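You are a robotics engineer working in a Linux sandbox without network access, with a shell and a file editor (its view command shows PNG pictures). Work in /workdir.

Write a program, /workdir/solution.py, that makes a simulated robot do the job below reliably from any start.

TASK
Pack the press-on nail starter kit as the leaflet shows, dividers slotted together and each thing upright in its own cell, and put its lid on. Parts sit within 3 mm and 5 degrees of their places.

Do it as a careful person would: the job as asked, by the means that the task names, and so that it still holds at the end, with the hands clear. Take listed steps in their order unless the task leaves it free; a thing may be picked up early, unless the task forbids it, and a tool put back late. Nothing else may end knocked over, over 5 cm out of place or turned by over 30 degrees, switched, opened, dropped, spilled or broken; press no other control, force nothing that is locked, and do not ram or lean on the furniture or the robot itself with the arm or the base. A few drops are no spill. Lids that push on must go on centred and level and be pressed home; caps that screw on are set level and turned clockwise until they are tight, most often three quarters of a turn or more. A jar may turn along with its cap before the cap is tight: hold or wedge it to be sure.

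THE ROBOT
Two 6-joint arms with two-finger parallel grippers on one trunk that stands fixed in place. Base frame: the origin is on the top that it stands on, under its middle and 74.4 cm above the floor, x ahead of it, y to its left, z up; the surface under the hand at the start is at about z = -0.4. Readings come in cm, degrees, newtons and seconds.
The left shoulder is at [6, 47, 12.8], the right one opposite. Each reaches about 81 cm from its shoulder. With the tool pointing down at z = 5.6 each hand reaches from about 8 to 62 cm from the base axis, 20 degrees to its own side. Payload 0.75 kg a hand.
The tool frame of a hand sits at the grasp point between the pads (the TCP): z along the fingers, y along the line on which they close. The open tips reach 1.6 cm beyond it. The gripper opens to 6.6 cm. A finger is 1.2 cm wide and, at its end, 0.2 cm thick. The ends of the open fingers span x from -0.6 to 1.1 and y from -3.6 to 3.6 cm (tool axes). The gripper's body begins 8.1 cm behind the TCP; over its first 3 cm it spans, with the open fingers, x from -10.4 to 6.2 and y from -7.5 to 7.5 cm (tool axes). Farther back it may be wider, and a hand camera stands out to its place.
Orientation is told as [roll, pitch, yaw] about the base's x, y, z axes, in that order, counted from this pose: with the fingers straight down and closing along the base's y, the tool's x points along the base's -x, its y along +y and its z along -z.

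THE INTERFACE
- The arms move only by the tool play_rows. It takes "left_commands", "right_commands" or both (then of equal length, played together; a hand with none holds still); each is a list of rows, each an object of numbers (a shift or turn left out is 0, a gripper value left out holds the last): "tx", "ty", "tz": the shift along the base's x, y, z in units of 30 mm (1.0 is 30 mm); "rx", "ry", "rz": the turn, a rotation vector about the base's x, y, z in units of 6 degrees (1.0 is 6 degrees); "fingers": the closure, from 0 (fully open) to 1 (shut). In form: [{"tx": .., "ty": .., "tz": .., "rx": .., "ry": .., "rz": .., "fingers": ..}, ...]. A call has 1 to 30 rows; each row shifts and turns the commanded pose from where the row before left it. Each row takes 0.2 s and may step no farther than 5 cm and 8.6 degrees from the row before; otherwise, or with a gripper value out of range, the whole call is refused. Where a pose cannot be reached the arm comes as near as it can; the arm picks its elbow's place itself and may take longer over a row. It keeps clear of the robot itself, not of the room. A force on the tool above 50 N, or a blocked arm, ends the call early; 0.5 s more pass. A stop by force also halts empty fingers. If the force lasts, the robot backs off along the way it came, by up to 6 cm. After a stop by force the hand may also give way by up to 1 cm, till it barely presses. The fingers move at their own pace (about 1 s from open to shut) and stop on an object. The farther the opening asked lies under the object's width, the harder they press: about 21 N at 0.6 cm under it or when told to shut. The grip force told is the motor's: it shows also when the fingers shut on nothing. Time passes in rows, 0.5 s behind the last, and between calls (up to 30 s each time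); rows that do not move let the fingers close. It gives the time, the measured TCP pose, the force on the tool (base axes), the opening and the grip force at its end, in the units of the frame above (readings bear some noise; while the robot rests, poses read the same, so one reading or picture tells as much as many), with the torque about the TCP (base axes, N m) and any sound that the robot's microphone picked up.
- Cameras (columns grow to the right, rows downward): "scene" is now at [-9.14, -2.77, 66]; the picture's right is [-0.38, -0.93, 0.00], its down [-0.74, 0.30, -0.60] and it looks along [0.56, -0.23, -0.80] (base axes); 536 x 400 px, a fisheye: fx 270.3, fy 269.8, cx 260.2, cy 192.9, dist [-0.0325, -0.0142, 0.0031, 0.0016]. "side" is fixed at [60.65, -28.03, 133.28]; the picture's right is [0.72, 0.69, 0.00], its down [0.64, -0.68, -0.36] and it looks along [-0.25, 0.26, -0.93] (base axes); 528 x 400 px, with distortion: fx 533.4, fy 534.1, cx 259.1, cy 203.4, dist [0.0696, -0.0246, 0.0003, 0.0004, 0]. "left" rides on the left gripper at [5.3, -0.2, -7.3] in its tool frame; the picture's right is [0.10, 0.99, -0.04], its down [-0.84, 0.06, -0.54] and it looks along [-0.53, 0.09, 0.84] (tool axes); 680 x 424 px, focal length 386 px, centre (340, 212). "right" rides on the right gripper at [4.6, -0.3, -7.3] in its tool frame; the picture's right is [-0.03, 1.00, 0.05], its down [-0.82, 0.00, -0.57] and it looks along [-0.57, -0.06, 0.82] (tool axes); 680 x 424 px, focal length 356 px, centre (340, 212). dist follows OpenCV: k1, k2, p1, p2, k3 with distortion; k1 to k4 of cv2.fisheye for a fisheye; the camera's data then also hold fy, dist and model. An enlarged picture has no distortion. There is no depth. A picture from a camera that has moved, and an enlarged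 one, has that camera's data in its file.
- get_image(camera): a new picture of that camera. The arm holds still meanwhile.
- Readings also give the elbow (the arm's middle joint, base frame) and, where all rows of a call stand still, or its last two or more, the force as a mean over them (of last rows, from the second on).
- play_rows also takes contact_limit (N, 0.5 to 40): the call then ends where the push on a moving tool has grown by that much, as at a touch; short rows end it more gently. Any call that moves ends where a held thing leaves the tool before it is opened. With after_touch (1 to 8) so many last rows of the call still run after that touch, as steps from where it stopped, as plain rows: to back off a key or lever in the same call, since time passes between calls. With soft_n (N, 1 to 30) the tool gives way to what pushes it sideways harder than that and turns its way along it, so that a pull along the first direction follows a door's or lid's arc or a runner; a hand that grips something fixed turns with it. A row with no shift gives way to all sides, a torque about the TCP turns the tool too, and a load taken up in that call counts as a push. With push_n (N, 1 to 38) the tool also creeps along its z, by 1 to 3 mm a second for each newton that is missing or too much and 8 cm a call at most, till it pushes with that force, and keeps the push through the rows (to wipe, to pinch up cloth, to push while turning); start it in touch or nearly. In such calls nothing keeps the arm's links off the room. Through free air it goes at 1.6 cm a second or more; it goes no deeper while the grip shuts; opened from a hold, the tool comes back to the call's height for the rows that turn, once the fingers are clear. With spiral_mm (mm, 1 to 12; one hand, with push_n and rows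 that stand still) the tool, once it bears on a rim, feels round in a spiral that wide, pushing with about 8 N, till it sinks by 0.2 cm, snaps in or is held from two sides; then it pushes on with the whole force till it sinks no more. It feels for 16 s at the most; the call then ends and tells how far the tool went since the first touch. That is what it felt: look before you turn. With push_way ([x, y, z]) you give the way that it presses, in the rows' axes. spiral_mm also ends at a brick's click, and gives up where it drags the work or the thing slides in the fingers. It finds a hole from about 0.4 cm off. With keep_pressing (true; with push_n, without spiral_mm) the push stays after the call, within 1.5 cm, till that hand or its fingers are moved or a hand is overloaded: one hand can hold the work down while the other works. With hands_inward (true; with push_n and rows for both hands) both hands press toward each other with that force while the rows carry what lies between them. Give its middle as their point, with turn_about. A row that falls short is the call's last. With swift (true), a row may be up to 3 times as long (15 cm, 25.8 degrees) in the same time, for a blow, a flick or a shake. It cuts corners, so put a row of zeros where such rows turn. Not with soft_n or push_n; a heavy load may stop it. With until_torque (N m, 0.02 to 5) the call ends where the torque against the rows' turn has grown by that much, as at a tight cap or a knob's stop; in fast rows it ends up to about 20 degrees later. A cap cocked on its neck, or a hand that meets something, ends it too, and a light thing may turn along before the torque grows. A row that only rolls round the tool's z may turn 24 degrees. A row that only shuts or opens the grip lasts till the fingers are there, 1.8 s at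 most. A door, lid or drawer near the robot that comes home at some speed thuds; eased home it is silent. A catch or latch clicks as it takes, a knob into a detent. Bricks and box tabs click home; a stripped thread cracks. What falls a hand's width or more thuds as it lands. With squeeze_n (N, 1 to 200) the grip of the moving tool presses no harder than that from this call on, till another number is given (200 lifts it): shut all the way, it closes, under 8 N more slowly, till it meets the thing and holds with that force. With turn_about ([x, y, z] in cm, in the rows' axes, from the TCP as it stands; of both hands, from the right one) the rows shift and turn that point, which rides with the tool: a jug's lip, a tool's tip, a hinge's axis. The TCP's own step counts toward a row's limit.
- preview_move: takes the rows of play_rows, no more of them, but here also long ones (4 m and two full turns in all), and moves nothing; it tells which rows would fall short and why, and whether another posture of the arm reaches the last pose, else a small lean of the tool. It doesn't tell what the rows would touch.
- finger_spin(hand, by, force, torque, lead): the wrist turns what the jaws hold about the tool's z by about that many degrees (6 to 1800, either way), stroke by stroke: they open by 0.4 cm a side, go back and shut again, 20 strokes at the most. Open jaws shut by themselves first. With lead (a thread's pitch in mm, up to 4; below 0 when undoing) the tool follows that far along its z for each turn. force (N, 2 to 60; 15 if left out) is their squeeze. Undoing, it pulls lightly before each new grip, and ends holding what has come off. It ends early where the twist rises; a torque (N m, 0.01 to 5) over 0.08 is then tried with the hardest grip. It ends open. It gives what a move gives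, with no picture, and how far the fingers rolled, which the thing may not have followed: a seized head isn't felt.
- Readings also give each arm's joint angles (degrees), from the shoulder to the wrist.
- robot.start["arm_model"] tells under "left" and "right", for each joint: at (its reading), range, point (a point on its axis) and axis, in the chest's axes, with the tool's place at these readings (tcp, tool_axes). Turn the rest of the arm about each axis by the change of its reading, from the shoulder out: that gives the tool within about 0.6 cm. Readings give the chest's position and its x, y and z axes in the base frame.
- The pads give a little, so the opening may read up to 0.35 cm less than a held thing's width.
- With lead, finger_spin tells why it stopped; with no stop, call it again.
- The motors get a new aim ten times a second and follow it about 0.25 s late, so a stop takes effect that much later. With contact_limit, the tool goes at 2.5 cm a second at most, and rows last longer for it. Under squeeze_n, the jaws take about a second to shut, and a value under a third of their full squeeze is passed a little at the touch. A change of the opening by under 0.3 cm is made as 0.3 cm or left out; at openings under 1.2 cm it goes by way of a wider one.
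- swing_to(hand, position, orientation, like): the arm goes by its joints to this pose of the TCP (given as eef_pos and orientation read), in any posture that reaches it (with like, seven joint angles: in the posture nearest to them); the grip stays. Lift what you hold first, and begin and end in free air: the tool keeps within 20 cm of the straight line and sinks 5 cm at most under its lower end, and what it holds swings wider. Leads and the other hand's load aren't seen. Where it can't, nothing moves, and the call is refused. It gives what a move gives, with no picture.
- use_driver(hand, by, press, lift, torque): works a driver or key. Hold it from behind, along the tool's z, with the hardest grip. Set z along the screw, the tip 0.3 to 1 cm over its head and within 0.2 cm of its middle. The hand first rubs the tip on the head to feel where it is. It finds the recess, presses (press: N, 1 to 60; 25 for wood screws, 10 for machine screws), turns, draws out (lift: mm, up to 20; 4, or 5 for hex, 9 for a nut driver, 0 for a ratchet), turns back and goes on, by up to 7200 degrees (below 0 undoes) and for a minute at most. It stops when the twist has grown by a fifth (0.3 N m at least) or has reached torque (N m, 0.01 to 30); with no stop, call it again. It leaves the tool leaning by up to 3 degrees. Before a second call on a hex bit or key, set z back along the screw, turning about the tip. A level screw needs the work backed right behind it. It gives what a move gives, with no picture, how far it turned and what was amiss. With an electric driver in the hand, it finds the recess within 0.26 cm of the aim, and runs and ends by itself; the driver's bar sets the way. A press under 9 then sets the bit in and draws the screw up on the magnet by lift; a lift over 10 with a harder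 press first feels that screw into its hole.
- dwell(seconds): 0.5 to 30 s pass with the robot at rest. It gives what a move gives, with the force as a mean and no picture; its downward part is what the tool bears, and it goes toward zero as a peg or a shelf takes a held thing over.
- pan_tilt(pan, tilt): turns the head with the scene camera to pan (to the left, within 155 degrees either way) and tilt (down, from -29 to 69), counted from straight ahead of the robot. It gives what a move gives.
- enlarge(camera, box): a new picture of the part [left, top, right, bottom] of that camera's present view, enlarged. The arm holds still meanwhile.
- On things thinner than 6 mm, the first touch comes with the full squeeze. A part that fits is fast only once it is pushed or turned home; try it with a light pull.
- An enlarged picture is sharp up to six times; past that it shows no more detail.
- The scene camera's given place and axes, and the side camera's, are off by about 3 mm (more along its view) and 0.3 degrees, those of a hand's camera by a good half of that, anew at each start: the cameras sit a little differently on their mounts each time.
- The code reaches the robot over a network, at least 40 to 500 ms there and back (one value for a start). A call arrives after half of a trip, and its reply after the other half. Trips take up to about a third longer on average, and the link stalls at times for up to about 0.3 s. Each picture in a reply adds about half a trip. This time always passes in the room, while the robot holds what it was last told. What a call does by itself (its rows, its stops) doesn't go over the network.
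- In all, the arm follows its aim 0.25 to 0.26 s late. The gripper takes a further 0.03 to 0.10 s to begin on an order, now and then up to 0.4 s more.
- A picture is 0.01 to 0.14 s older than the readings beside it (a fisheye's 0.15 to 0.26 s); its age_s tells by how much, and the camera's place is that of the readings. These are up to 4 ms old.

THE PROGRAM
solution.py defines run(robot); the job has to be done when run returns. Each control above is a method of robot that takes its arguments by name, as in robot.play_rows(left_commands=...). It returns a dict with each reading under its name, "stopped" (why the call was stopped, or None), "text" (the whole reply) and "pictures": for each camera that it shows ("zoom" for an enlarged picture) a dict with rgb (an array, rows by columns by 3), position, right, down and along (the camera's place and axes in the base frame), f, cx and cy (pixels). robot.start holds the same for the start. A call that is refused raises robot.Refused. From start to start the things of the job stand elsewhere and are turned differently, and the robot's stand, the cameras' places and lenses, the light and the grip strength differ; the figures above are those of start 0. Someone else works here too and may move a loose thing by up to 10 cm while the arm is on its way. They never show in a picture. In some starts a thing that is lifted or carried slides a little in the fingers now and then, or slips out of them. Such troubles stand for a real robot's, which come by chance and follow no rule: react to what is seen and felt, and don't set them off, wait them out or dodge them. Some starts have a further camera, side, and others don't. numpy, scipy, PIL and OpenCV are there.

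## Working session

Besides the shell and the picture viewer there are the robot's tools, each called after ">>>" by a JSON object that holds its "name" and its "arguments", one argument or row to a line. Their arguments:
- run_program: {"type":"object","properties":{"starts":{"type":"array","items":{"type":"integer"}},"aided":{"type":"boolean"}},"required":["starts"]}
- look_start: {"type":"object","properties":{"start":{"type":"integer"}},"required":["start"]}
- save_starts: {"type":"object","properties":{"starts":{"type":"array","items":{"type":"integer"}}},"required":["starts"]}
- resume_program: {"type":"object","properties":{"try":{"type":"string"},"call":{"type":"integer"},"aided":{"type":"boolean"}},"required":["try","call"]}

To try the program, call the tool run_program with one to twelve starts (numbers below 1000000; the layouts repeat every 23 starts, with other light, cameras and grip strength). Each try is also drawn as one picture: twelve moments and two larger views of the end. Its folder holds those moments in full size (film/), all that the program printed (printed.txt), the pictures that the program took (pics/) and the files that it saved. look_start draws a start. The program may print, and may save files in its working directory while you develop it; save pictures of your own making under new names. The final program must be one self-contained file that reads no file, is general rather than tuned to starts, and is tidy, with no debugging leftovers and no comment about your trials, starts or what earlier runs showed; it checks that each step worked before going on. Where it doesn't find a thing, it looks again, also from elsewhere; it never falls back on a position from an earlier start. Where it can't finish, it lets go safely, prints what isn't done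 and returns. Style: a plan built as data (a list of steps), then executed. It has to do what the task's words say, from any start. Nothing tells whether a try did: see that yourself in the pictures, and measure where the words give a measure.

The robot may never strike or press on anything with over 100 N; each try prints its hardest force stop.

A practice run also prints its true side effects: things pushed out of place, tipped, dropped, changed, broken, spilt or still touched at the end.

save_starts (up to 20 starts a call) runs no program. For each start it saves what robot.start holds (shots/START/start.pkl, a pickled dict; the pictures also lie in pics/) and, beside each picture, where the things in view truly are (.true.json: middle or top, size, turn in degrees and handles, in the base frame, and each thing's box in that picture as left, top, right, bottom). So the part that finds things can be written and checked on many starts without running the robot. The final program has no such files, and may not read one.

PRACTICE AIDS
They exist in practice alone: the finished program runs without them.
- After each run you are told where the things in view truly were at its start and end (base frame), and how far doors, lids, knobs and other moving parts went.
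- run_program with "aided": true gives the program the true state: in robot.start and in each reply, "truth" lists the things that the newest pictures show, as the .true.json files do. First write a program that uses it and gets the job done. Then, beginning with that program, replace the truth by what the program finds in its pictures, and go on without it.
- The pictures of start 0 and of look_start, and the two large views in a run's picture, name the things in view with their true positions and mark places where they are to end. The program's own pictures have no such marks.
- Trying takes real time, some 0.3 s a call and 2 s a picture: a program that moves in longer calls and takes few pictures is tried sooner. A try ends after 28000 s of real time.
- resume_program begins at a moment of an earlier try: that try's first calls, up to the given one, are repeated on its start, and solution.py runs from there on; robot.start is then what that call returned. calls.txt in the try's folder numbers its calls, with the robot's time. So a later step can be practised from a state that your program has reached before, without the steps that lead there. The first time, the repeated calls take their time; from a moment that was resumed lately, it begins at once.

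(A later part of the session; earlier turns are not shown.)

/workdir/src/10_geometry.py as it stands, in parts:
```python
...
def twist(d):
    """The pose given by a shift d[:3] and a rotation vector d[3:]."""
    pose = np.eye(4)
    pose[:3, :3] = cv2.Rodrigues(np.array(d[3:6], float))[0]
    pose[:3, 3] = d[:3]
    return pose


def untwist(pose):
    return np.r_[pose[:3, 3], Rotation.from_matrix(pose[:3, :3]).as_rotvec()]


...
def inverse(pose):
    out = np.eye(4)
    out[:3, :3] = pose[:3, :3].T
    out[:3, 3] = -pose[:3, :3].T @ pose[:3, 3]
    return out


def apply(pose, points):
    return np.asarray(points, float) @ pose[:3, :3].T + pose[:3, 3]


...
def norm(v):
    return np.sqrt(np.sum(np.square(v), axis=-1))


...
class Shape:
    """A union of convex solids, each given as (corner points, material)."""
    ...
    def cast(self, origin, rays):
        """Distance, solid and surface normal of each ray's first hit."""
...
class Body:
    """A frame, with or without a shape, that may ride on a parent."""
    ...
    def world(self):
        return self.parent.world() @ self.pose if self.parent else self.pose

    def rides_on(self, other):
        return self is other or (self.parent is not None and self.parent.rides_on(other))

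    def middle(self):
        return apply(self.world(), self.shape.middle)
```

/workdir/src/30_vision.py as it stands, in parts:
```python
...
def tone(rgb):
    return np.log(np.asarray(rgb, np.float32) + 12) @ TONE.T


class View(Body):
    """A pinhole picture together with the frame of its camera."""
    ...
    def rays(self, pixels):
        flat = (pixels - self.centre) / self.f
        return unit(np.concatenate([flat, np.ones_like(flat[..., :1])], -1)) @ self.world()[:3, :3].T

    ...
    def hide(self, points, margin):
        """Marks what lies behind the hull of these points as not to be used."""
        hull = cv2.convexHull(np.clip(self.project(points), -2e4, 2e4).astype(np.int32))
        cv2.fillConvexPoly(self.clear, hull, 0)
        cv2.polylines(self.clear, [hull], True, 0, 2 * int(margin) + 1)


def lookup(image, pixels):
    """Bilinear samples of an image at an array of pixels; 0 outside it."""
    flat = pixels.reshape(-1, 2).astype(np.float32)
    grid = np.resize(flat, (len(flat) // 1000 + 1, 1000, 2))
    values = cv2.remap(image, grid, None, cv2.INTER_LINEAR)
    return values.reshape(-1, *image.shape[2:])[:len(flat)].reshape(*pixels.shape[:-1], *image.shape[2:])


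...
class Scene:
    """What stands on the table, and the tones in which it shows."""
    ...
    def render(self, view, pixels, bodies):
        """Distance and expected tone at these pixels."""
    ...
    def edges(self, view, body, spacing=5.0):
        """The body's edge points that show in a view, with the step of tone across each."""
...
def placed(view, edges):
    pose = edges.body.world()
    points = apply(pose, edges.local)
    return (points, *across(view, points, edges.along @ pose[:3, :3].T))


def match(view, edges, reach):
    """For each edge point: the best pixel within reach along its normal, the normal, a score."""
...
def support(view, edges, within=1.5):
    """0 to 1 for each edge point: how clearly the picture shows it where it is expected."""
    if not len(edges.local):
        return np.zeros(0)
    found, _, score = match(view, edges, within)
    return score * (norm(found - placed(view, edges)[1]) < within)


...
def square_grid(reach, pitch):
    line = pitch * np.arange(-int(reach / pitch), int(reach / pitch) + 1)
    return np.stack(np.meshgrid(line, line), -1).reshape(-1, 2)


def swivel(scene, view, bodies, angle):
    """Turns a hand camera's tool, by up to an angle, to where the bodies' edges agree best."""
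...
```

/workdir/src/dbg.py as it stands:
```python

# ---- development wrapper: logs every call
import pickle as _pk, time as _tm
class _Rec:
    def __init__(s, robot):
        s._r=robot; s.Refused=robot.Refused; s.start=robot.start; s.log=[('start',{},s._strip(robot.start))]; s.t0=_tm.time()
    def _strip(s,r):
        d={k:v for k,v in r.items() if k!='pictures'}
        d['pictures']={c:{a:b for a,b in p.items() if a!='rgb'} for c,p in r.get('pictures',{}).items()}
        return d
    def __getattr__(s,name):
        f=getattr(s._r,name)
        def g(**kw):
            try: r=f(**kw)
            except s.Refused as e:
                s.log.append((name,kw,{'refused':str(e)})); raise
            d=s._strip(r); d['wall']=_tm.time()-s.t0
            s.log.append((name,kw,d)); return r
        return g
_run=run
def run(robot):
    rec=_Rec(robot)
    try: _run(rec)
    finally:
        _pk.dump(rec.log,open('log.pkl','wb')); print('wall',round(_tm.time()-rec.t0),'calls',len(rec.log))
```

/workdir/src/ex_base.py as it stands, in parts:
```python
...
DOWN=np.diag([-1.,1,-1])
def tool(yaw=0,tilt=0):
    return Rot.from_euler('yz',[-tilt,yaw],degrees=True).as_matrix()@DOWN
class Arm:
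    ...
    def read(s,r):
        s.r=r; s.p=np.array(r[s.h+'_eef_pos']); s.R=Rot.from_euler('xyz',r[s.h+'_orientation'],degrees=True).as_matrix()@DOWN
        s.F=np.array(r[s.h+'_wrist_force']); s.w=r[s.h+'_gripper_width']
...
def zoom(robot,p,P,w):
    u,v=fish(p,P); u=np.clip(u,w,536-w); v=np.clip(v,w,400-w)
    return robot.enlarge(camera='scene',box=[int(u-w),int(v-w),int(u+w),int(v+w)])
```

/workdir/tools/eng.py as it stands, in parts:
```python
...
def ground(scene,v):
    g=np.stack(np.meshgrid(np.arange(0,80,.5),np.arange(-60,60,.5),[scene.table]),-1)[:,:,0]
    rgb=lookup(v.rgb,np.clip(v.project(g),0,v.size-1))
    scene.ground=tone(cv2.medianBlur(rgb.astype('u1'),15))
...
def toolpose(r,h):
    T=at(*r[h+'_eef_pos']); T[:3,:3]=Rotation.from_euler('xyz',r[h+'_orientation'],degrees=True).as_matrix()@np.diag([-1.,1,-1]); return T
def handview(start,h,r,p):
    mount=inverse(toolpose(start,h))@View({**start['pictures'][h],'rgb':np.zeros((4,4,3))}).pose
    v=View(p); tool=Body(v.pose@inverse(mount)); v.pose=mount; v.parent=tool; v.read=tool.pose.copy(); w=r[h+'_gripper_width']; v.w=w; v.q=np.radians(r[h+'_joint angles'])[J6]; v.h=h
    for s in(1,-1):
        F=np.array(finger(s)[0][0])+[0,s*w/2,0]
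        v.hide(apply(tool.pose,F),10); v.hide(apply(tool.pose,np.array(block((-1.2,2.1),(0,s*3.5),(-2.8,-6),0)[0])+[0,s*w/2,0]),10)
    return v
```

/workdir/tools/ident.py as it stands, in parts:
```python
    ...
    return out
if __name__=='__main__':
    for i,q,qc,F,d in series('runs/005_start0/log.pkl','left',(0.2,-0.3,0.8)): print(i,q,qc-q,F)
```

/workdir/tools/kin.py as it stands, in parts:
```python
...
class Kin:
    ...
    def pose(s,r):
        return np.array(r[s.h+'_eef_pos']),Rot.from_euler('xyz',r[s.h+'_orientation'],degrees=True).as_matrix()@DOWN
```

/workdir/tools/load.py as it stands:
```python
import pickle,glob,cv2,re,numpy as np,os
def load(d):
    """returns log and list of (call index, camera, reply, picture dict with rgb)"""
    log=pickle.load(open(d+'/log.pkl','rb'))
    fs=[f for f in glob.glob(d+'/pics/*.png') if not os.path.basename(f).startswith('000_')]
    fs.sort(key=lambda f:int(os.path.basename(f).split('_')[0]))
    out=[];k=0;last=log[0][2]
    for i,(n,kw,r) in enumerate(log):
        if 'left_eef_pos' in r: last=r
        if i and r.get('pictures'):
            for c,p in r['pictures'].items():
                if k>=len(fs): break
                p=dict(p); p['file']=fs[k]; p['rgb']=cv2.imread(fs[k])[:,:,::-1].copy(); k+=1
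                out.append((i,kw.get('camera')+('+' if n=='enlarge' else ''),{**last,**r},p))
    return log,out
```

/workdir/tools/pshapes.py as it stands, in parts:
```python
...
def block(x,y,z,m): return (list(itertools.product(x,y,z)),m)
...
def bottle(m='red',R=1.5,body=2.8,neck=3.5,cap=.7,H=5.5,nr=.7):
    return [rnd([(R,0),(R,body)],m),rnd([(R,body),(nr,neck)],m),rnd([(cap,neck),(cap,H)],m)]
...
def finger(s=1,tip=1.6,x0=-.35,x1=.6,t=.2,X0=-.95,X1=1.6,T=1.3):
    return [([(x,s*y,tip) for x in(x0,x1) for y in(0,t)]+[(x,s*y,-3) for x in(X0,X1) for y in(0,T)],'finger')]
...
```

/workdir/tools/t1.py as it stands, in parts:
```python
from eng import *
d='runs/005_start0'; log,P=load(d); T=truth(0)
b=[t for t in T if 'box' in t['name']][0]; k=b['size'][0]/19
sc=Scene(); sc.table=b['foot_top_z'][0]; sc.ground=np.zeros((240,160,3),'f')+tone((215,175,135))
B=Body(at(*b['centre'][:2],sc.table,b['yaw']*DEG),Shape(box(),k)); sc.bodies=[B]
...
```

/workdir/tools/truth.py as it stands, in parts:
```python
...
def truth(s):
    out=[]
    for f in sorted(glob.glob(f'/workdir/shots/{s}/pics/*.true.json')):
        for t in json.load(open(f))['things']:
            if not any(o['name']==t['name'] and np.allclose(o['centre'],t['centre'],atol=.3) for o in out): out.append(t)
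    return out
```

View /workdir/pics/m.png

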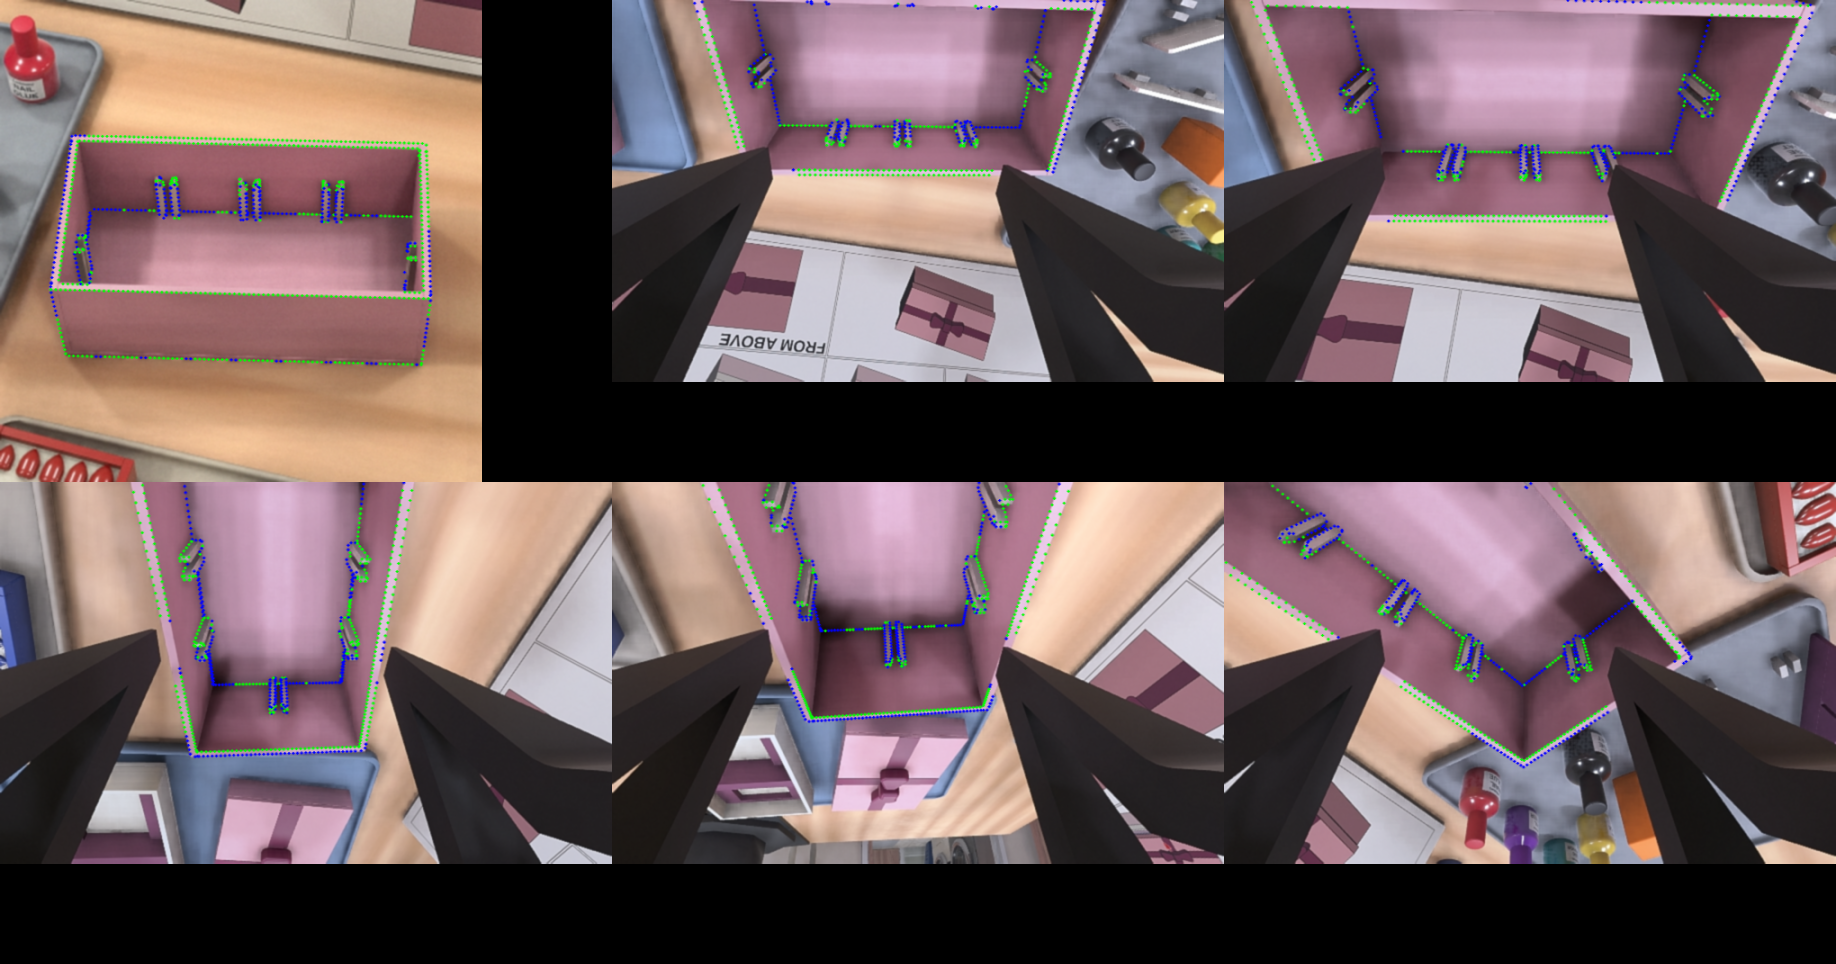

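```bash
cd /workdir; cat > tools/ba.py <<'E'
from eng import *
import inspect,pshapes,json,os,time
FN={'box':box,'long':long,'short':short,'tier':tier,'lid':lid,'case':case,'orange':buffer}
PAR={n:{k:v.default for k,v in inspect.signature(f).parameters.items() if k!='m'} for n,f in FN.items()}
for m,R in BOT.values():
    FN[m]=(lambda m:lambda **k:bottle(m,**k))(m); PAR[m]=dict(R=R,body=2.8,neck=3.5,cap=.72,H=5.5,nr=.7)
PAR['box'].update(wall=.3,rib=.45,gap=.17,pitch=4.66)
if os.path.exists('par.json'):
    for n,p in json.load(open('par.json')).items(): PAR[n].update(p)
FIX={'box':['L'],'tier':['foot','ins']}
KIND={'starter kit box':'box','long divider':'long','short divider':'short','upper tier':'tier','bow lid':'lid','nail case':'case','mini buffer block':'orange',**{n:m for n,(m,_) in BOT.items()}}
def setup(d,s):
    log,P=load(d); T=truth(s); g=lambda n:[t for t in T if t['name']==n][0]
    k=(g('starter kit box')['size'][0]/19+g('long divider')['size'][0]/18.06+g('bow lid')['size'][0]/19.8)/3
    sc=Scene(); sc.k=k; sc.table=np.mean([t['centre'][2]-t['size'][2]/2-(.6*k if t['foot_top_z'][0]-g('starter kit box')['foot_top_z'][0]>.3 else 0) for t in T]); sc.log=log
    for t in T:
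        z=sc.table+(.585 if t['foot_top_z'][0]-sc.table>.3 else 0)
        b=Body(at(*t['centre'][:2],z,t['yaw']*DEG),name=KIND[t['name']]); b.prior=b.pose; sc.bodies.append(b)
    reshape(sc)
    heads=[View(p) for i,c,r,p in P if c=='scene+'][:7 if s else 1]
    sc.head=Body(heads[0].pose); sc.head.prior=sc.head.pose
    for v in heads: v.pose=np.eye(4); v.parent=sc.head
    if s: ground(sc,heads[0]); heads=heads[1:]
    else: ground(sc,heads[0]); sc.ground[:]=tone((215,175,135))
    sc.heads=heads
    fit(sc,[(v,b) for v in heads for b in sc.bodies],{sc.head:[.4,.4,.6,.01,.01,.01]},(16,12,8,5,3,2))
    sc.hands=[]
    for h in('left','right'):
        corr=np.eye(4)
        for i,c,r,p in P:
            if c!=h or (s==0 and (h=='right' or i>30)): continue
            v=handview(log[0][2],c,r,p); v.i=i; v.parent.prior=v.read
            v.bodies=[b for b in sc.bodies if not(s==5 and b.name=='box')]
            swivel(sc,v,v.bodies,8*DEG)
            fit(sc,[(v,b) for b in v.bodies],{v.parent:[1,1,1,.1,.1,.1]},(20,14,10,8,5,3))
            sc.hands.append(v)
    return sc
def reshape(sc):
    for b in sc.bodies: b.shape=Shape(FN[b.name](**PAR[b.name]),sc.k)
def ba(scs,reach):
    keys=[(n,p) for n in PAR for p in PAR[n] if p not in FIX.get(n,[])]; idx={k:i for i,k in enumerate(keys)}
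    pts=lambda n,**d:np.vstack([np.array(p,float) for p,_ in FN[n](**{**PAR[n],**d})])
    dV={(n,p):(pts(n,**{p:PAR[n][p]+.01})-pts(n))/.01 for n,p in keys}
    HS=np.eye(len(keys))/.15**2; gS=np.zeros(len(keys)); back=[]
    for sc in scs:
        free={sc.head:[.4,.4,.6,.01,.01,.01],**{b:[.05,.05,.03,0,0,.006 if len(b.shape.points)<100 or b.name=='box' else 1e-4] for b in sc.bodies},**{v.parent:[1,1,1,.1,.1,.1] for v in sc.hands}}
        st=np.concatenate([1/np.maximum(s,1e-5)**2 for s in free.values()]); n=len(st)
        H=np.zeros((n+len(keys),)*2); H[:n,:n]=np.diag(st); g=np.zeros(len(H)); g[:n]=st*np.concatenate([untwist(inverse(b.pose)@b.prior) for b in free])
        for v in sc.heads+sc.hands:
            E=[sc.edges(v,b,4) for b in getattr(v,'bodies',sc.bodies)]; v.sup=np.concatenate([support(v,e) for e in E]+[[0]]).mean()
            if v.sup<.22: continue
            for e in E:
                if not len(e.local): continue
                b=e.body; found,normal,score=match(v,e,reach); points,pixels,_=placed(v,e); cam=v.world()
                gr=np.hstack([v.f*normal,-((pixels-v.centre)*normal).sum(1,keepdims=True)])@cam[:3,:3].T/((points-cam[:3,3])@cam[:3,2])[:,None]
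                J=np.zeros((len(points),len(H)))
                for j,f in enumerate(free):
                    sg=b.rides_on(f)-v.rides_on(f)
                    if sg: T=f.world(); J[:,6*j:6*j+6]=sg*np.hstack([gr@T[:3,:3],np.cross(points-T[:3,3],gr)@T[:3,:3]])
                ia,ib=b.shape.ends[e.edge].T; A,B=b.shape.points[ia],b.shape.points[ib]; t=(norm(e.local-A)/norm(B-A))[:,None]; gl=gr@b.pose[:3,:3]
                for p in PAR[b.name]:
                    if (b.name,p) in idx: D=dV[b.name,p]; J[:,n+idx[b.name,p]]=sc.k*(gl*(D[ia]*(1-t)+D[ib]*t)).sum(1)
                miss=((found-pixels)*normal).sum(1); w=score/(1+(miss/(.6*reach))**2)**2/PIXEL_NOISE**2
                H+=J.T@(J*w[:,None]); g+=J.T@(w*miss)
        Hi=np.linalg.inv(H[:n,:n]); HS+=H[n:,n:]-H[n:,:n]@Hi@H[:n,n:]; gS+=g[n:]-H[n:,:n]@Hi@g[:n]; back.append((free,Hi,H[:n,n:],g[:n]))
        for j,f in enumerate(free): f.cov=Hi[6*j:6*j+6,6*j:6*j+6]
    d=np.linalg.solve(HS,gS)
    for (n,p),x in zip(keys,d): PAR[n][p]=max(.02,PAR[n][p]+x)
    for sc,(free,Hi,Hx,g) in zip(scs,back):
        for b,x in zip(free,(Hi@(g-Hx@d)).reshape(-1,6)): b.pose=b.pose@twist(x)
        reshape(sc)
if __name__=='__main__':
    scs=[setup('runs/005_start0',0)]+[setup(f'runs/006_start{s}',s) for s in(1,5,6,8)]
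    for r in eval(sys.argv[1]): ba(scs,r)
    for n in PAR: print(n,{k:round(float(v),3) for k,v in PAR[n].items()})
    for sc in scs: print(np.array([v.sup for v in sc.heads+sc.hands]))
    json.dump(PAR,open('par.json','w')); pickle.dump(scs,open('scs.pkl','wb'))
E
time python3 tools/ba.py "[8,8,6,6,5,4,4,3,3,2,2,2]"
```

```text
box {'L': 9.5, 'W': 4.894, 'H': 6.556, 'wall': 0.389, 'floor': 0.361, 'pitch': 4.602, 'gap': 0.183, 'rib': 0.581, 'top': 3.556, 'ch': 0.567, 'chw': 0.184, 'out': 0.4}
long {'L': 9.019, 'T': 0.126, 'H': 3.166, 'pitch': 4.606, 'gap': 0.19, 'slot': 1.507, 'ch': 0.321, 'chw': 0.134}
short {'L': 4.421, 'T': 0.133, 'H': 3.138, 'gap': 0.192, 'slot': 1.601}
tier {'L': 9.509, 'W': 4.906, 'H': 2.999, 'wall': 0.401, 'foot': 0.4, 'floor': 0.747, 'bar': 0.696, 'bart': 2.998, 'px': 8.405, 'py': 2.756, 'pad': 1.392, 'ins': 0.45}
lid {'L': 9.899, 'W': 5.303, 'H': 2.064, 'rb': 0.905, 'kx': 0.779, 'ky': 0.912, 'kt': 3.773, 'bx': 3.519, 'by': 1.407, 'by0': 0.602, 'bt': 3.164}
case {'L': 3.693, 'W': 2.594, 'H': 1.831, 'wall': 0.481, 'bed': 1.427}
orange {'a': 1.372, 'H': 5.371}
red {'R': 1.45, 'body': 2.618, 'neck': 3.216, 'cap': 0.674, 'H': 5.378, 'nr': 0.79}
yellow {'R': 1.517, 'body': 2.608, 'neck': 3.227, 'cap': 0.78, 'H': 5.387, 'nr': 0.703}
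green {'R': 1.649, 'body': 2.636, 'neck': 3.224, 'cap': 0.871, 'H': 5.39, 'nr': 0.7}
black {'R': 1.535, 'body': 2.656, 'neck': 3.208, 'cap': 0.712, 'H': 5.399, 'nr': 0.7}
blue {'R': 1.543, 'body': 2.626, 'neck': 3.212, 'cap': 0.721, 'H': 5.398, 'nr': 0.7}
teal {'R': 1.643, 'body': 2.625, 'neck': 3.219, 'cap': 0.772, 'H': 5.384, 'nr': 0.7}
purple {'R': 1.415, 'body': 2.621, 'neck': 3.218, 'cap': 0.876, 'H': 5.376, 'nr': 0.846}
[ 0.52  0.45  0.43  0.42  0.44  0.49  0.48  0.44  0.45  0.51  0.41]
[ 0.51  0.63  0.62  0.73  0.72  0.52  0.48  0.52  0.49  0.41  0.53  0.56  0.57  0.67  0.60  0.51  0.49  0.53  0.44  0.73  0.66  0.71  0.74]
[ 0.41  0.61  0.60  0.60  0.60  0.49  0.50  0.56  0.05  0.41  0.49  0.59  0.26  0.70  0.56  0.48  0.68  0.66  0.30  0.64  0.65  0.71  0.70]
[ 0.47  0.66  0.67  0.72  0.73  0.49  0.50  0.50  0.51  0.42  0.49  0.58  0.56  0.68  0.48  0.53  0.51  0.56  0.44  0.74  0.76  0.72  0.78]
[ 0.53  0.65  0.66  0.79  0.80  0.55  0.52  0.49  0.48  0.49  0.51  0.64  0.61  0.67  0.55  0.45  0.50  0.43  0.42  0.75  0.62  0.73  0.76]
real	1m12.636s
user	1m58.697s
sys	0m2.401s
```

```bash
cd /workdir; cat > tools/t2.py <<'E'
from ba import *
scs=pickle.load(open('scs.pkl','rb'))
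for sc in scs:
    print('head err',untwist(inverse(sc.head.prior)@sc.head.pose)*[1,1,1,57,57,57])
    for h in('left','right'):
        K=Kin(sc.log[0][2],h); V=[v for v in sc.hands if v.h==h and v.sup>.35]
        if not V: continue
        A=[];E=[];W=[]
        for v in V:
            p,R,J=K.fk(v.q); e=untwist(inverse(v.read)@v.parent.pose); Jt=np.vstack([R.T@J[:3],R.T@J[3:]])
            g=J[2]/50
            A.append(np.hstack([Jt,Jt[:,[1,2,4]]*g[[1,2,4]],np.eye(6),np.vstack([R.T,np.zeros((3,3))])]));E.append(e)
            W.append(np.linalg.cholesky(np.linalg.inv(v.parent.cov+np.diag([.02,.02,.02,.002,.002,.002])**2)).T)
        S=np.r_[[.05]*6,[.02]*3,[.15]*3,[.003]*3,[.1]*3]
        AA=np.vstack([w@a for w,a in zip(W,A)]); EE=np.concatenate([w@e for w,e in zip(W,E)])
        x=np.linalg.solve(AA.T@AA+np.diag(S**-2),AA.T@EE)
        print(h,'off',x[:6]/DEG,'flex',x[6:9]/DEG,'mount',x[9:12],x[12:15]/DEG,'base',x[15:])
        r=np.array([(e-a@x)*[10,10,10,57,57,57] for a,e in zip(A,E)])
        print('   rms mm/deg',np.sqrt((r**2).mean(0)),'max',np.abs(r).max(0))
E
python3 tools/t2.py
```

```text
head err [ 0.02 -0.09  0.32  0.25  0.03  0.08]
left off [ 1.61 -0.55  0.85 -2.41 -2.43 -4.31] flex [-0.26  0.75  0.45] mount [ 0.08  0.20  0.24] [-0.34  0.03  0.02] base [-0.16  0.06 -0.08]
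   rms mm/deg [ 0.19  0.13  0.06  0.10  0.04  0.04] max [ 0.34  0.30  0.12  0.22  0.09  0.08]
head err [-0.22 -0.18 -0.01 -0.13  0.06  0.21]
left off [ 0.51 -0.63  0.30 -0.95 -2.67  2.83] flex [-0.08 -0.46 -0.02] mount [ 0.01  0.13  0.02] [ 0.01 -0.05 -0.01] base [-0.62  0.01 -0.02]
   rms mm/deg [ 0.15  0.23  0.40  0.06  0.05  0.08] max [ 0.27  0.52  0.88  0.12  0.11  0.17]
right off [-0.82 -0.77  1.07  3.38 -2.57  3.69] flex [-0.22  1.28  0.10] mount [-0.07 -0.29  0.14] [ 0.01 -0.02  0.01] base [-0.62 -0.27 -0.04]
   rms mm/deg [ 0.28  0.26  0.26  0.05  0.07  0.11] max [ 0.55  0.55  0.48  0.08  0.12  0.21]
head err [ 0.02  0.15 -0.38 -0.18  0.04 -0.11]
left off [ 0.25  1.06  0.69 -2.12  2.15  1.00] flex [ 0.87  1.76  0.41] mount [ 0.32  0.14  0.07] [ 0.41  0.43 -0.00] base [ 0.49 -0.15 -0.01]
   rms mm/deg [ 1.38  2.47  2.40  0.18  0.61  0.72] max [ 3.13  6.36  5.54  0.33  1.49  1.67]
right off [-1.11  0.22 -0.36  2.66  1.81 -0.89] flex [ 0.24 -0.47 -0.12] mount [ 0.12 -0.13 -0.05] [-0.08 -0.05 -0.00] base [ 0.48 -0.17 -0.01]
   rms mm/deg [ 0.65  0.67  0.15  0.17  0.21  0.05] max [ 1.44  1.43  0.32  0.41  0.53  0.11]
head err [-0.02 -0.21  0.11  0.18  0.03  0.04]
left off [-0.67  0.07  0.51  1.90  1.05 -3.40] flex [-0.17  0.70  0.10] mount [-0.18  0.02  0.12] [-0.06 -0.14  0.01] base [ 0.37  0.18 -0.03]
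   rms mm/deg [ 0.29  0.20  0.78  0.15  0.14  0.14] max [ 0.52  0.31  1.67  0.29  0.23  0.21]
right off [ 1.07 -0.16  0.42 -2.98 -1.73  2.12] flex [-0.18 -0.18  0.25] mount [ 0.15 -0.21  0.06] [-0.02 -0.10  0.01] base [-0.23  0.20 -0.01]
   rms mm/deg [ 0.16  0.30  0.22  0.03  0.06  0.05] max [ 0.24  0.54  0.35  0.09  0.09  0.09]
head err [-0.15 -0.23  0.12  0.03  0.12  0.27]
left off [ 0.62  0.85 -0.63 -2.50  2.82 -2.25] flex [ 0.28  0.35  0.02] mount [ 0.08 -0.01  0.10] [ 0.07  0.01  0.01] base [ 0.57 -0.17 -0.02]
   rms mm/deg [ 0.27  0.33  0.20  0.06  0.11  0.04] max [ 0.47  0.58  0.38  0.11  0.28  0.07]
right off [-0.93  0.31 -0.17  2.56  0.91  0.11] flex [ 0.47 -0.16  0.14] mount [ 0.04 -0.06  0.23] [-0.10  0.01  0.00] base [ 0.26 -0.11 -0.11]
   rms mm/deg [ 0.19  0.18  0.17  0.10  0.06  0.04] max [ 0.37  0.33  0.38  0.21  0.09  0.08]
```

```bash
cd /workdir; cat > tools/t3.py <<'E'
from eng import *
import inspect
PAR={k:v.default for k,v in inspect.signature(finger).parameters.items() if k!='s'}
sc=Scene(); sc.ground=np.zeros((240,160,3),'f')+tone((170,160,150))
V=[]
for s in range(0,38):
    d=pickle.load(open(f'shots/{s}/start.pkl','rb'))
    for h in('left','right'):
        v=View(d['pictures'][h]); tool=Body(toolpose(d,h)); v.pose=inverse(tool.pose)@v.pose; v.parent=tool; v.prior=v.pose; v.w=d[h+'_gripper_width']; V.append(v)
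        for sg in(1,-1): v.hide(apply(tool.pose,np.array(block((-1.2,2.1),(0,sg*3.5),(-2.2,-6),0)[0])+[0,sg*v.w/2,0]),10)
keys=list(PAR)
for reach in(14,10,6,4,3,2,2):
    HS=np.eye(len(keys))/.2**2;gS=np.zeros(len(keys));back=[]
    sh={s:Shape(finger(s,**PAR)) for s in(1,-1)}
    for v in V:
        H=np.zeros((6+len(keys),)*2);g=np.zeros(len(H)); st=np.array([.15]*3+[.003]*3)**-2.; H[:6,:6]=np.diag(st); g[:6]=st*untwist(inverse(v.pose)@v.prior); v.sup=[]
        for s in(1,-1):
            b=Body(at(0,s*v.w/2),sh[s],v.parent); e=sc.edges(v,b,4); k=norm(e.step)>.7; e=Edges(b,*[x[k] for x in e[1:]]); v.sup.append(support(v,e).mean())
            found,normal,score=match(v,e,reach); points,pixels,_=placed(v,e); cam=v.world()
            gr=np.hstack([v.f*normal,-((pixels-v.centre)*normal).sum(1,keepdims=True)])@cam[:3,:3].T/((points-cam[:3,3])@cam[:3,2])[:,None]
            ia,ib=b.shape.ends[e.edge].T; A,B=b.shape.points[ia],b.shape.points[ib]; t=(norm(e.local-A)/norm(B-A))[:,None]; gl=gr@b.world()[:3,:3]
            J=[-gr@cam[:3,:3],-np.cross(points-cam[:3,3],gr)@cam[:3,:3]]
            for p in keys: D=(np.array(finger(s,**{**PAR,p:PAR[p]+.01})[0][0])-b.shape.points)/.01; J.append((gl*(D[ia]*(1-t)+D[ib]*t)).sum(1)[:,None])
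            J=np.hstack(J); miss=((found-pixels)*normal).sum(1); w=score/(1+(miss/(.6*reach))**2)**2/PIXEL_NOISE**2
            H+=J.T@(J*w[:,None]); g+=J.T@(w*miss)
        Hi=np.linalg.inv(H[:6,:6]); HS+=H[6:,6:]-H[6:,:6]@Hi@H[:6,6:]; gS+=g[6:]-H[6:,:6]@Hi@g[:6]; back.append((Hi,H[:6,6:],g[:6]))
    d=np.linalg.solve(HS,gS)
    for k,x in zip(keys,d): PAR[k]+=x
    for v,(Hi,Hx,g) in zip(V,back): v.pose=v.pose@twist(Hi@(g-Hx@d))
print({k:round(float(x),3) for k,x in PAR.items()}); print(np.sort([min(v.sup) for v in V])[[0,1,2,10,40]],np.std([untwist(inverse(v.prior)@v.pose) for v in V],0)*[1,1,1,57,57,57],np.sqrt(np.diag(Hi))*10)
E
python3 tools/t3.py; cat > tools/t4.py <<'E'
from ba import *
scs=pickle.load(open('scs.pkl','rb'))
from collections import defaultdict
A=defaultdict(list)
for sc in scs[1:]:
    C=defaultdict(list)
    for v in sc.heads:
        px=square_grid(266,3)+268; eye=v.world()[:3,3]; rays=v.rays(px); depth,_=sc.render(v,px,sc.bodies); rgb=lookup(v.rgb,px)
        for b in sc.bodies:
            near=np.flatnonzero(norm(np.cross(rays,b.middle()-eye))<b.shape.radius)
            if not len(near): continue
            t,so,n=b.shape.cast(apply(inverse(b.pose),eye),rays[near]@b.pose[:3,:3])
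            for i in np.flatnonzero(np.isfinite(t)&(t<=depth[near]+1e-6)): C[b.name if b.name in('short','long','case') else '',b.shape.materials[so[i]],bool(n[i,2]>.5)].append(rgb[near[i]])
    for k in C: A[k].append(np.median(C[k],0))
for k in sorted(A):
    if k[2]: a=np.array(A[k]); b=np.array(A.get((*k[:2],False),a)); print(k[:2],a.mean(0).round().astype(int),b.mean(0).round().astype(int),(tone(b)-tone(a)).mean(0),(tone(b)-tone(a))[:,0])
log,P=load('runs/006_start5')
print([(i,[t['centre'] for t in r['truth'] if 'box' in t['name']]) for i,c,r,p in P[8:13]],[ (P[k][2]['left_eef_pos'],P[k][2]['clock']) for k in(8,9,10)])
im=cv2.imread('runs/004_start0/pics/008_zoom.png')[120:270,220:400]; a=cv2.imread('runs/004_start0/pics/012_zoom.png')[260:410,130:400]; b=cv2.imread('runs/004_start0/pics/014_zoom.png')[250:400,330:470]
cv2.imwrite('pics/m.png',cv2.resize(np.hstack([im,a,b]),None,fx=2.6,fy=2.6,interpolation=cv2.INTER_CUBIC))
E
python3 tools/t4.py
```

```text
{'tip': 1.482, 'x0': -0.179, 'x1': 0.825, 't': 0.127, 'X0': -0.927, 'X1': 1.883, 'T': 1.605}
[ 0.03  0.05  0.47  0.67  0.79] [ 0.11  0.11  0.17  0.04  0.06  0.11] [ 0.28  0.27  0.18  0.03  0.03  0.02]
('', 'black') [ 53  50  50] [ 50  50  52] [-0.01 -0.02 -0.04] [-0.04  0.01 -0.15  0.13]
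('', 'blue') [  65   90  168] [  59   74  125] [-0.16  0.07  0.13] [-0.17 -0.16 -0.18 -0.13]
('', 'cream') [ 220  216  208] [ 139  130  126] [-0.41  0.03  0.01] [-0.37 -0.45 -0.50 -0.32]
('', 'green') [  79  142   86] [  62  102   64] [-0.23  0.07 -0.01] [-0.24 -0.27 -0.21 -0.19]
('', 'lid') [ 236  187  203] [ 131   94  110] [-0.52  0.05 -0.02] [-0.45 -0.57 -0.58 -0.49]
('', 'orange') [ 223  124   80] [ 144   68   45] [-0.43  0.07 -0.01] [-0.33 -0.44 -0.50 -0.46]
('', 'pink') [ 221  166  179] [ 176  119  125] [-0.26  0.07  0.06] [-0.21 -0.31 -0.32 -0.19]
('', 'plum') [ 127   86  113] [ 82  54  68] [-0.36  0.00  0.04] [-0.37 -0.40 -0.42 -0.26]
('', 'purple') [ 115   72  138] [ 79  52  96] [-0.28 -0.03  0.02] [-0.27 -0.29 -0.31 -0.25]
('', 'red') [ 176   57   62] [ 128   64   68] [-0.04 -0.30 -0.14] [-0.07 -0.00 -0.09  0.03]
('', 'rib') [ 172  149  147] [ 154  125  123] [-0.13  0.04  0.02] [-0.14 -0.17 -0.08 -0.11]
('', 'ribbon') [ 159   88  125] [ 98  41  65] [-0.49  0.13  0.03] [-0.39 -0.58 -0.57 -0.41]
('', 'teal') [  60  150  153] [  55  107  105] [-0.22  0.18  0.14] [-0.16 -0.24 -0.28 -0.21]
('', 'yellow') [ 208  181   67] [ 145  130   57] [-0.24 -0.02 -0.16] [-0.25 -0.23 -0.25 -0.22]
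('case', 'cream') [ 201  111  109] [ 201  111  109] [ 0.00  0.00  0.00] [ 0.00  0.00  0.00  0.00]
('case', 'red') [ 217   86   89] [ 132   63   57] [-0.31 -0.18 -0.01] [-0.15 -0.49 -0.29 -0.29]
('long', 'plum') [ 129   91  112] [ 75  46  58] [-0.49  0.06  0.05] [-0.39 -0.52 -0.55 -0.48]
('short', 'cream') [ 219  216  209] [ 119  115  106] [-0.54  0.02  0.04] [-0.56 -0.47 -0.62 -0.51]
[(12, [[28.4, -2.6, 2.5]]), (14, [[28.4, -2.6, 2.5]]), (16, [[35.0, -4.2, 2.5]]), (18, [[35.0, -4.2, 2.5]]), (20, [[35.0, -4.2, 2.5]])] [([24.17, 39.87, 32.73], 6.1), ([28.27, -2.09, 16.58], 11.0), ([28.03, 2.09, 11.82], 14.6)]
```

View /workdir/pics/m.png

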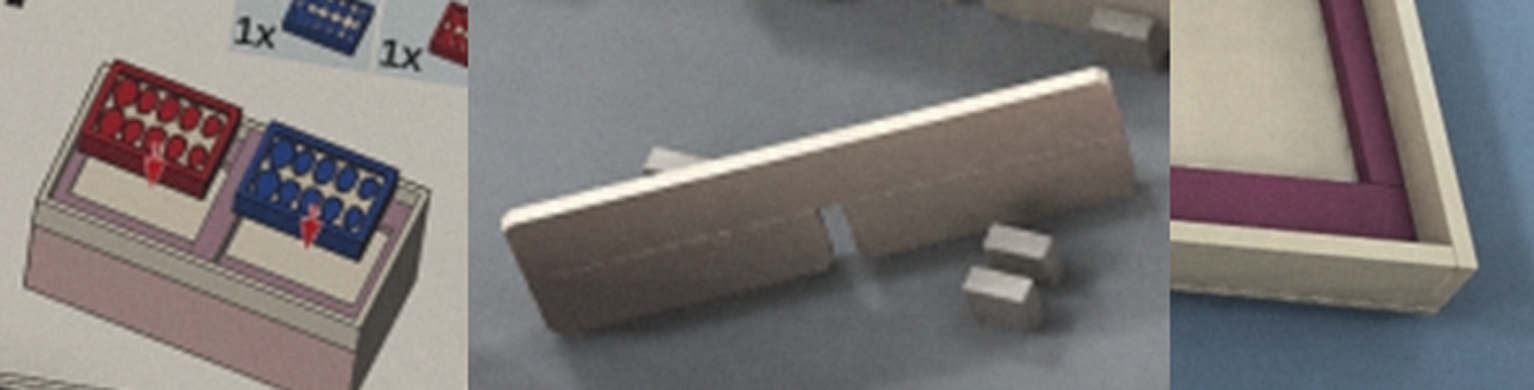

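```bash
cd /workdir; cat > src/ex4.py <<'E'
J6=[0,1,3,4,5,6]
class Kin:
    def __init__(s,start,h):
        m=start['arm_model'][h]; C=np.array(start['chest axes']).T; c=np.array(start['chest position'])
        s.q0=np.radians(m['at'])[J6]; s.pt=np.array(m['point'])[J6]@C.T+c; s.ax=np.array(m['axis'])[J6]@C.T
        s.ax/=np.linalg.norm(s.ax,axis=1)[:,None]
        s.p0=C@m['tcp']+c; s.R0=Rot.from_matrix(C@np.array(m['tool_axes']).T).as_matrix()
    def fk(s,q):
        R=np.eye(3);t=np.zeros(3);A=[];P=[]
        for a,p,d in zip(s.ax,s.pt,q-s.q0):
            A.append(R@a);P.append(R@p+t)
            r=Rot.from_rotvec(a*d).as_matrix(); t=t+R@(p-r@p); R=R@r
        p=R@s.p0+t; A=np.array(A);P=np.array(P)
        return p,R@s.R0,np.vstack([np.cross(A,p-P).T,A.T])
    def ik(s,p,R,q):
        for i in range(30):
            a,b,J=s.fk(q); e=np.r_[p-a,Rot.from_matrix(R@b.T).as_rotvec()]
            if np.abs(e).max()<1e-6: break
            q=q+np.clip(np.linalg.solve(J,e),-.3,.3)
        return q
def run(robot):
    A=L,R=Arm(robot,'left'),Arm(robot,'right')
    rng=np.random.default_rng(int(robot.start['pictures']['left']['f']*10))
    for a,sg in zip(A,(1,-1)):
        a.K=Kin(robot.start,a.h); a.sg=sg; a.cR=DOWN; a.cp=a.p+[.2,-.3*sg,.8]; a.qc=a.K.ik(a.cp,a.cR,a.K.q0)
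    def play(Q,n=None,hold=0):
        n=n or int(max(np.abs(q-a.qc).max() for q,a in zip(Q,A))/np.radians(3.2))+1
        rows={}
        for a,q in zip(A,Q):
            rows[a.h+'_commands']=rr=[]
            for k in range(1,n+1):
                p,Rm,_=a.K.fk(a.qc+(q-a.qc)*k/n); rr.append(dict(zip(['tx','ty','tz','rx','ry','rz'],map(float,np.r_[(p-a.cp)/3,Rot.from_matrix(Rm@a.cR.T).as_rotvec(degrees=True)/6])))); a.cp,a.cR=p,Rm
            rr+=[{'tx':0.}]*hold; a.qc=q
        for i in range(0,n+hold,30):
            r=robot.play_rows(**{k:v[i:i+30] for k,v in rows.items()})
        for a in A: a.read(r)
    def target(a,rad,az,z,yaw,tilt):
        az=np.radians(az); q=np.radians([np.degrees(az),10,80,0,90,np.degrees(az)+yaw])
        return a.K.ik(np.array([6+rad*np.cos(az),a.sg*(47-rad*np.sin(az)),z]),tool(yaw*a.sg,tilt),q)
    play([target(a,20,5,30,0,0) for a in A])
    robot.pan_tilt(pan=0,tilt=55)
    p=robot.get_image(camera='scene')['pictures']['scene']
    zoom(robot,p,[36,0,0],180)
    for x,w in((22,80),(52,72)):
        for y in(29,-2,-33): zoom(robot,p,[x,y*(1 if x<30 else 1.0),3],w)
    for k in range(4):
        T=[(rng.uniform(28,56),rng.uniform(55,72) if (k%2==0)==(a is L) else rng.uniform(-5,15),rng.uniform(14,19),rng.uniform(-110,20),rng.choice([0,0,20])) for a in A]
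        try: play([target(a,*t) for a,t in zip(A,T)])
        except robot.Refused as e: print(e); return
        for i in range(7):
            d=np.radians([.4,.9,.7,.15,.25,.35])*2+np.radians(rng.uniform(.3,1.2,6)); q0=[target(a,*t) for a,t in zip(A,T)]
            if i==0: S=[rng.choice([-1,1],6) for a in A]
            else: S=[s*rng.choice([-1,-1,-1,1],6) for s in S]
            play([q+d*s/2 for q,s in zip(q0,S)],n=2,hold=i%2*2)
        play([a.qc for a in A],n=3)
E
cat src/ex_base.py src/ex4.py src/dbg.py > solution.py
```

```text
(no output)
```

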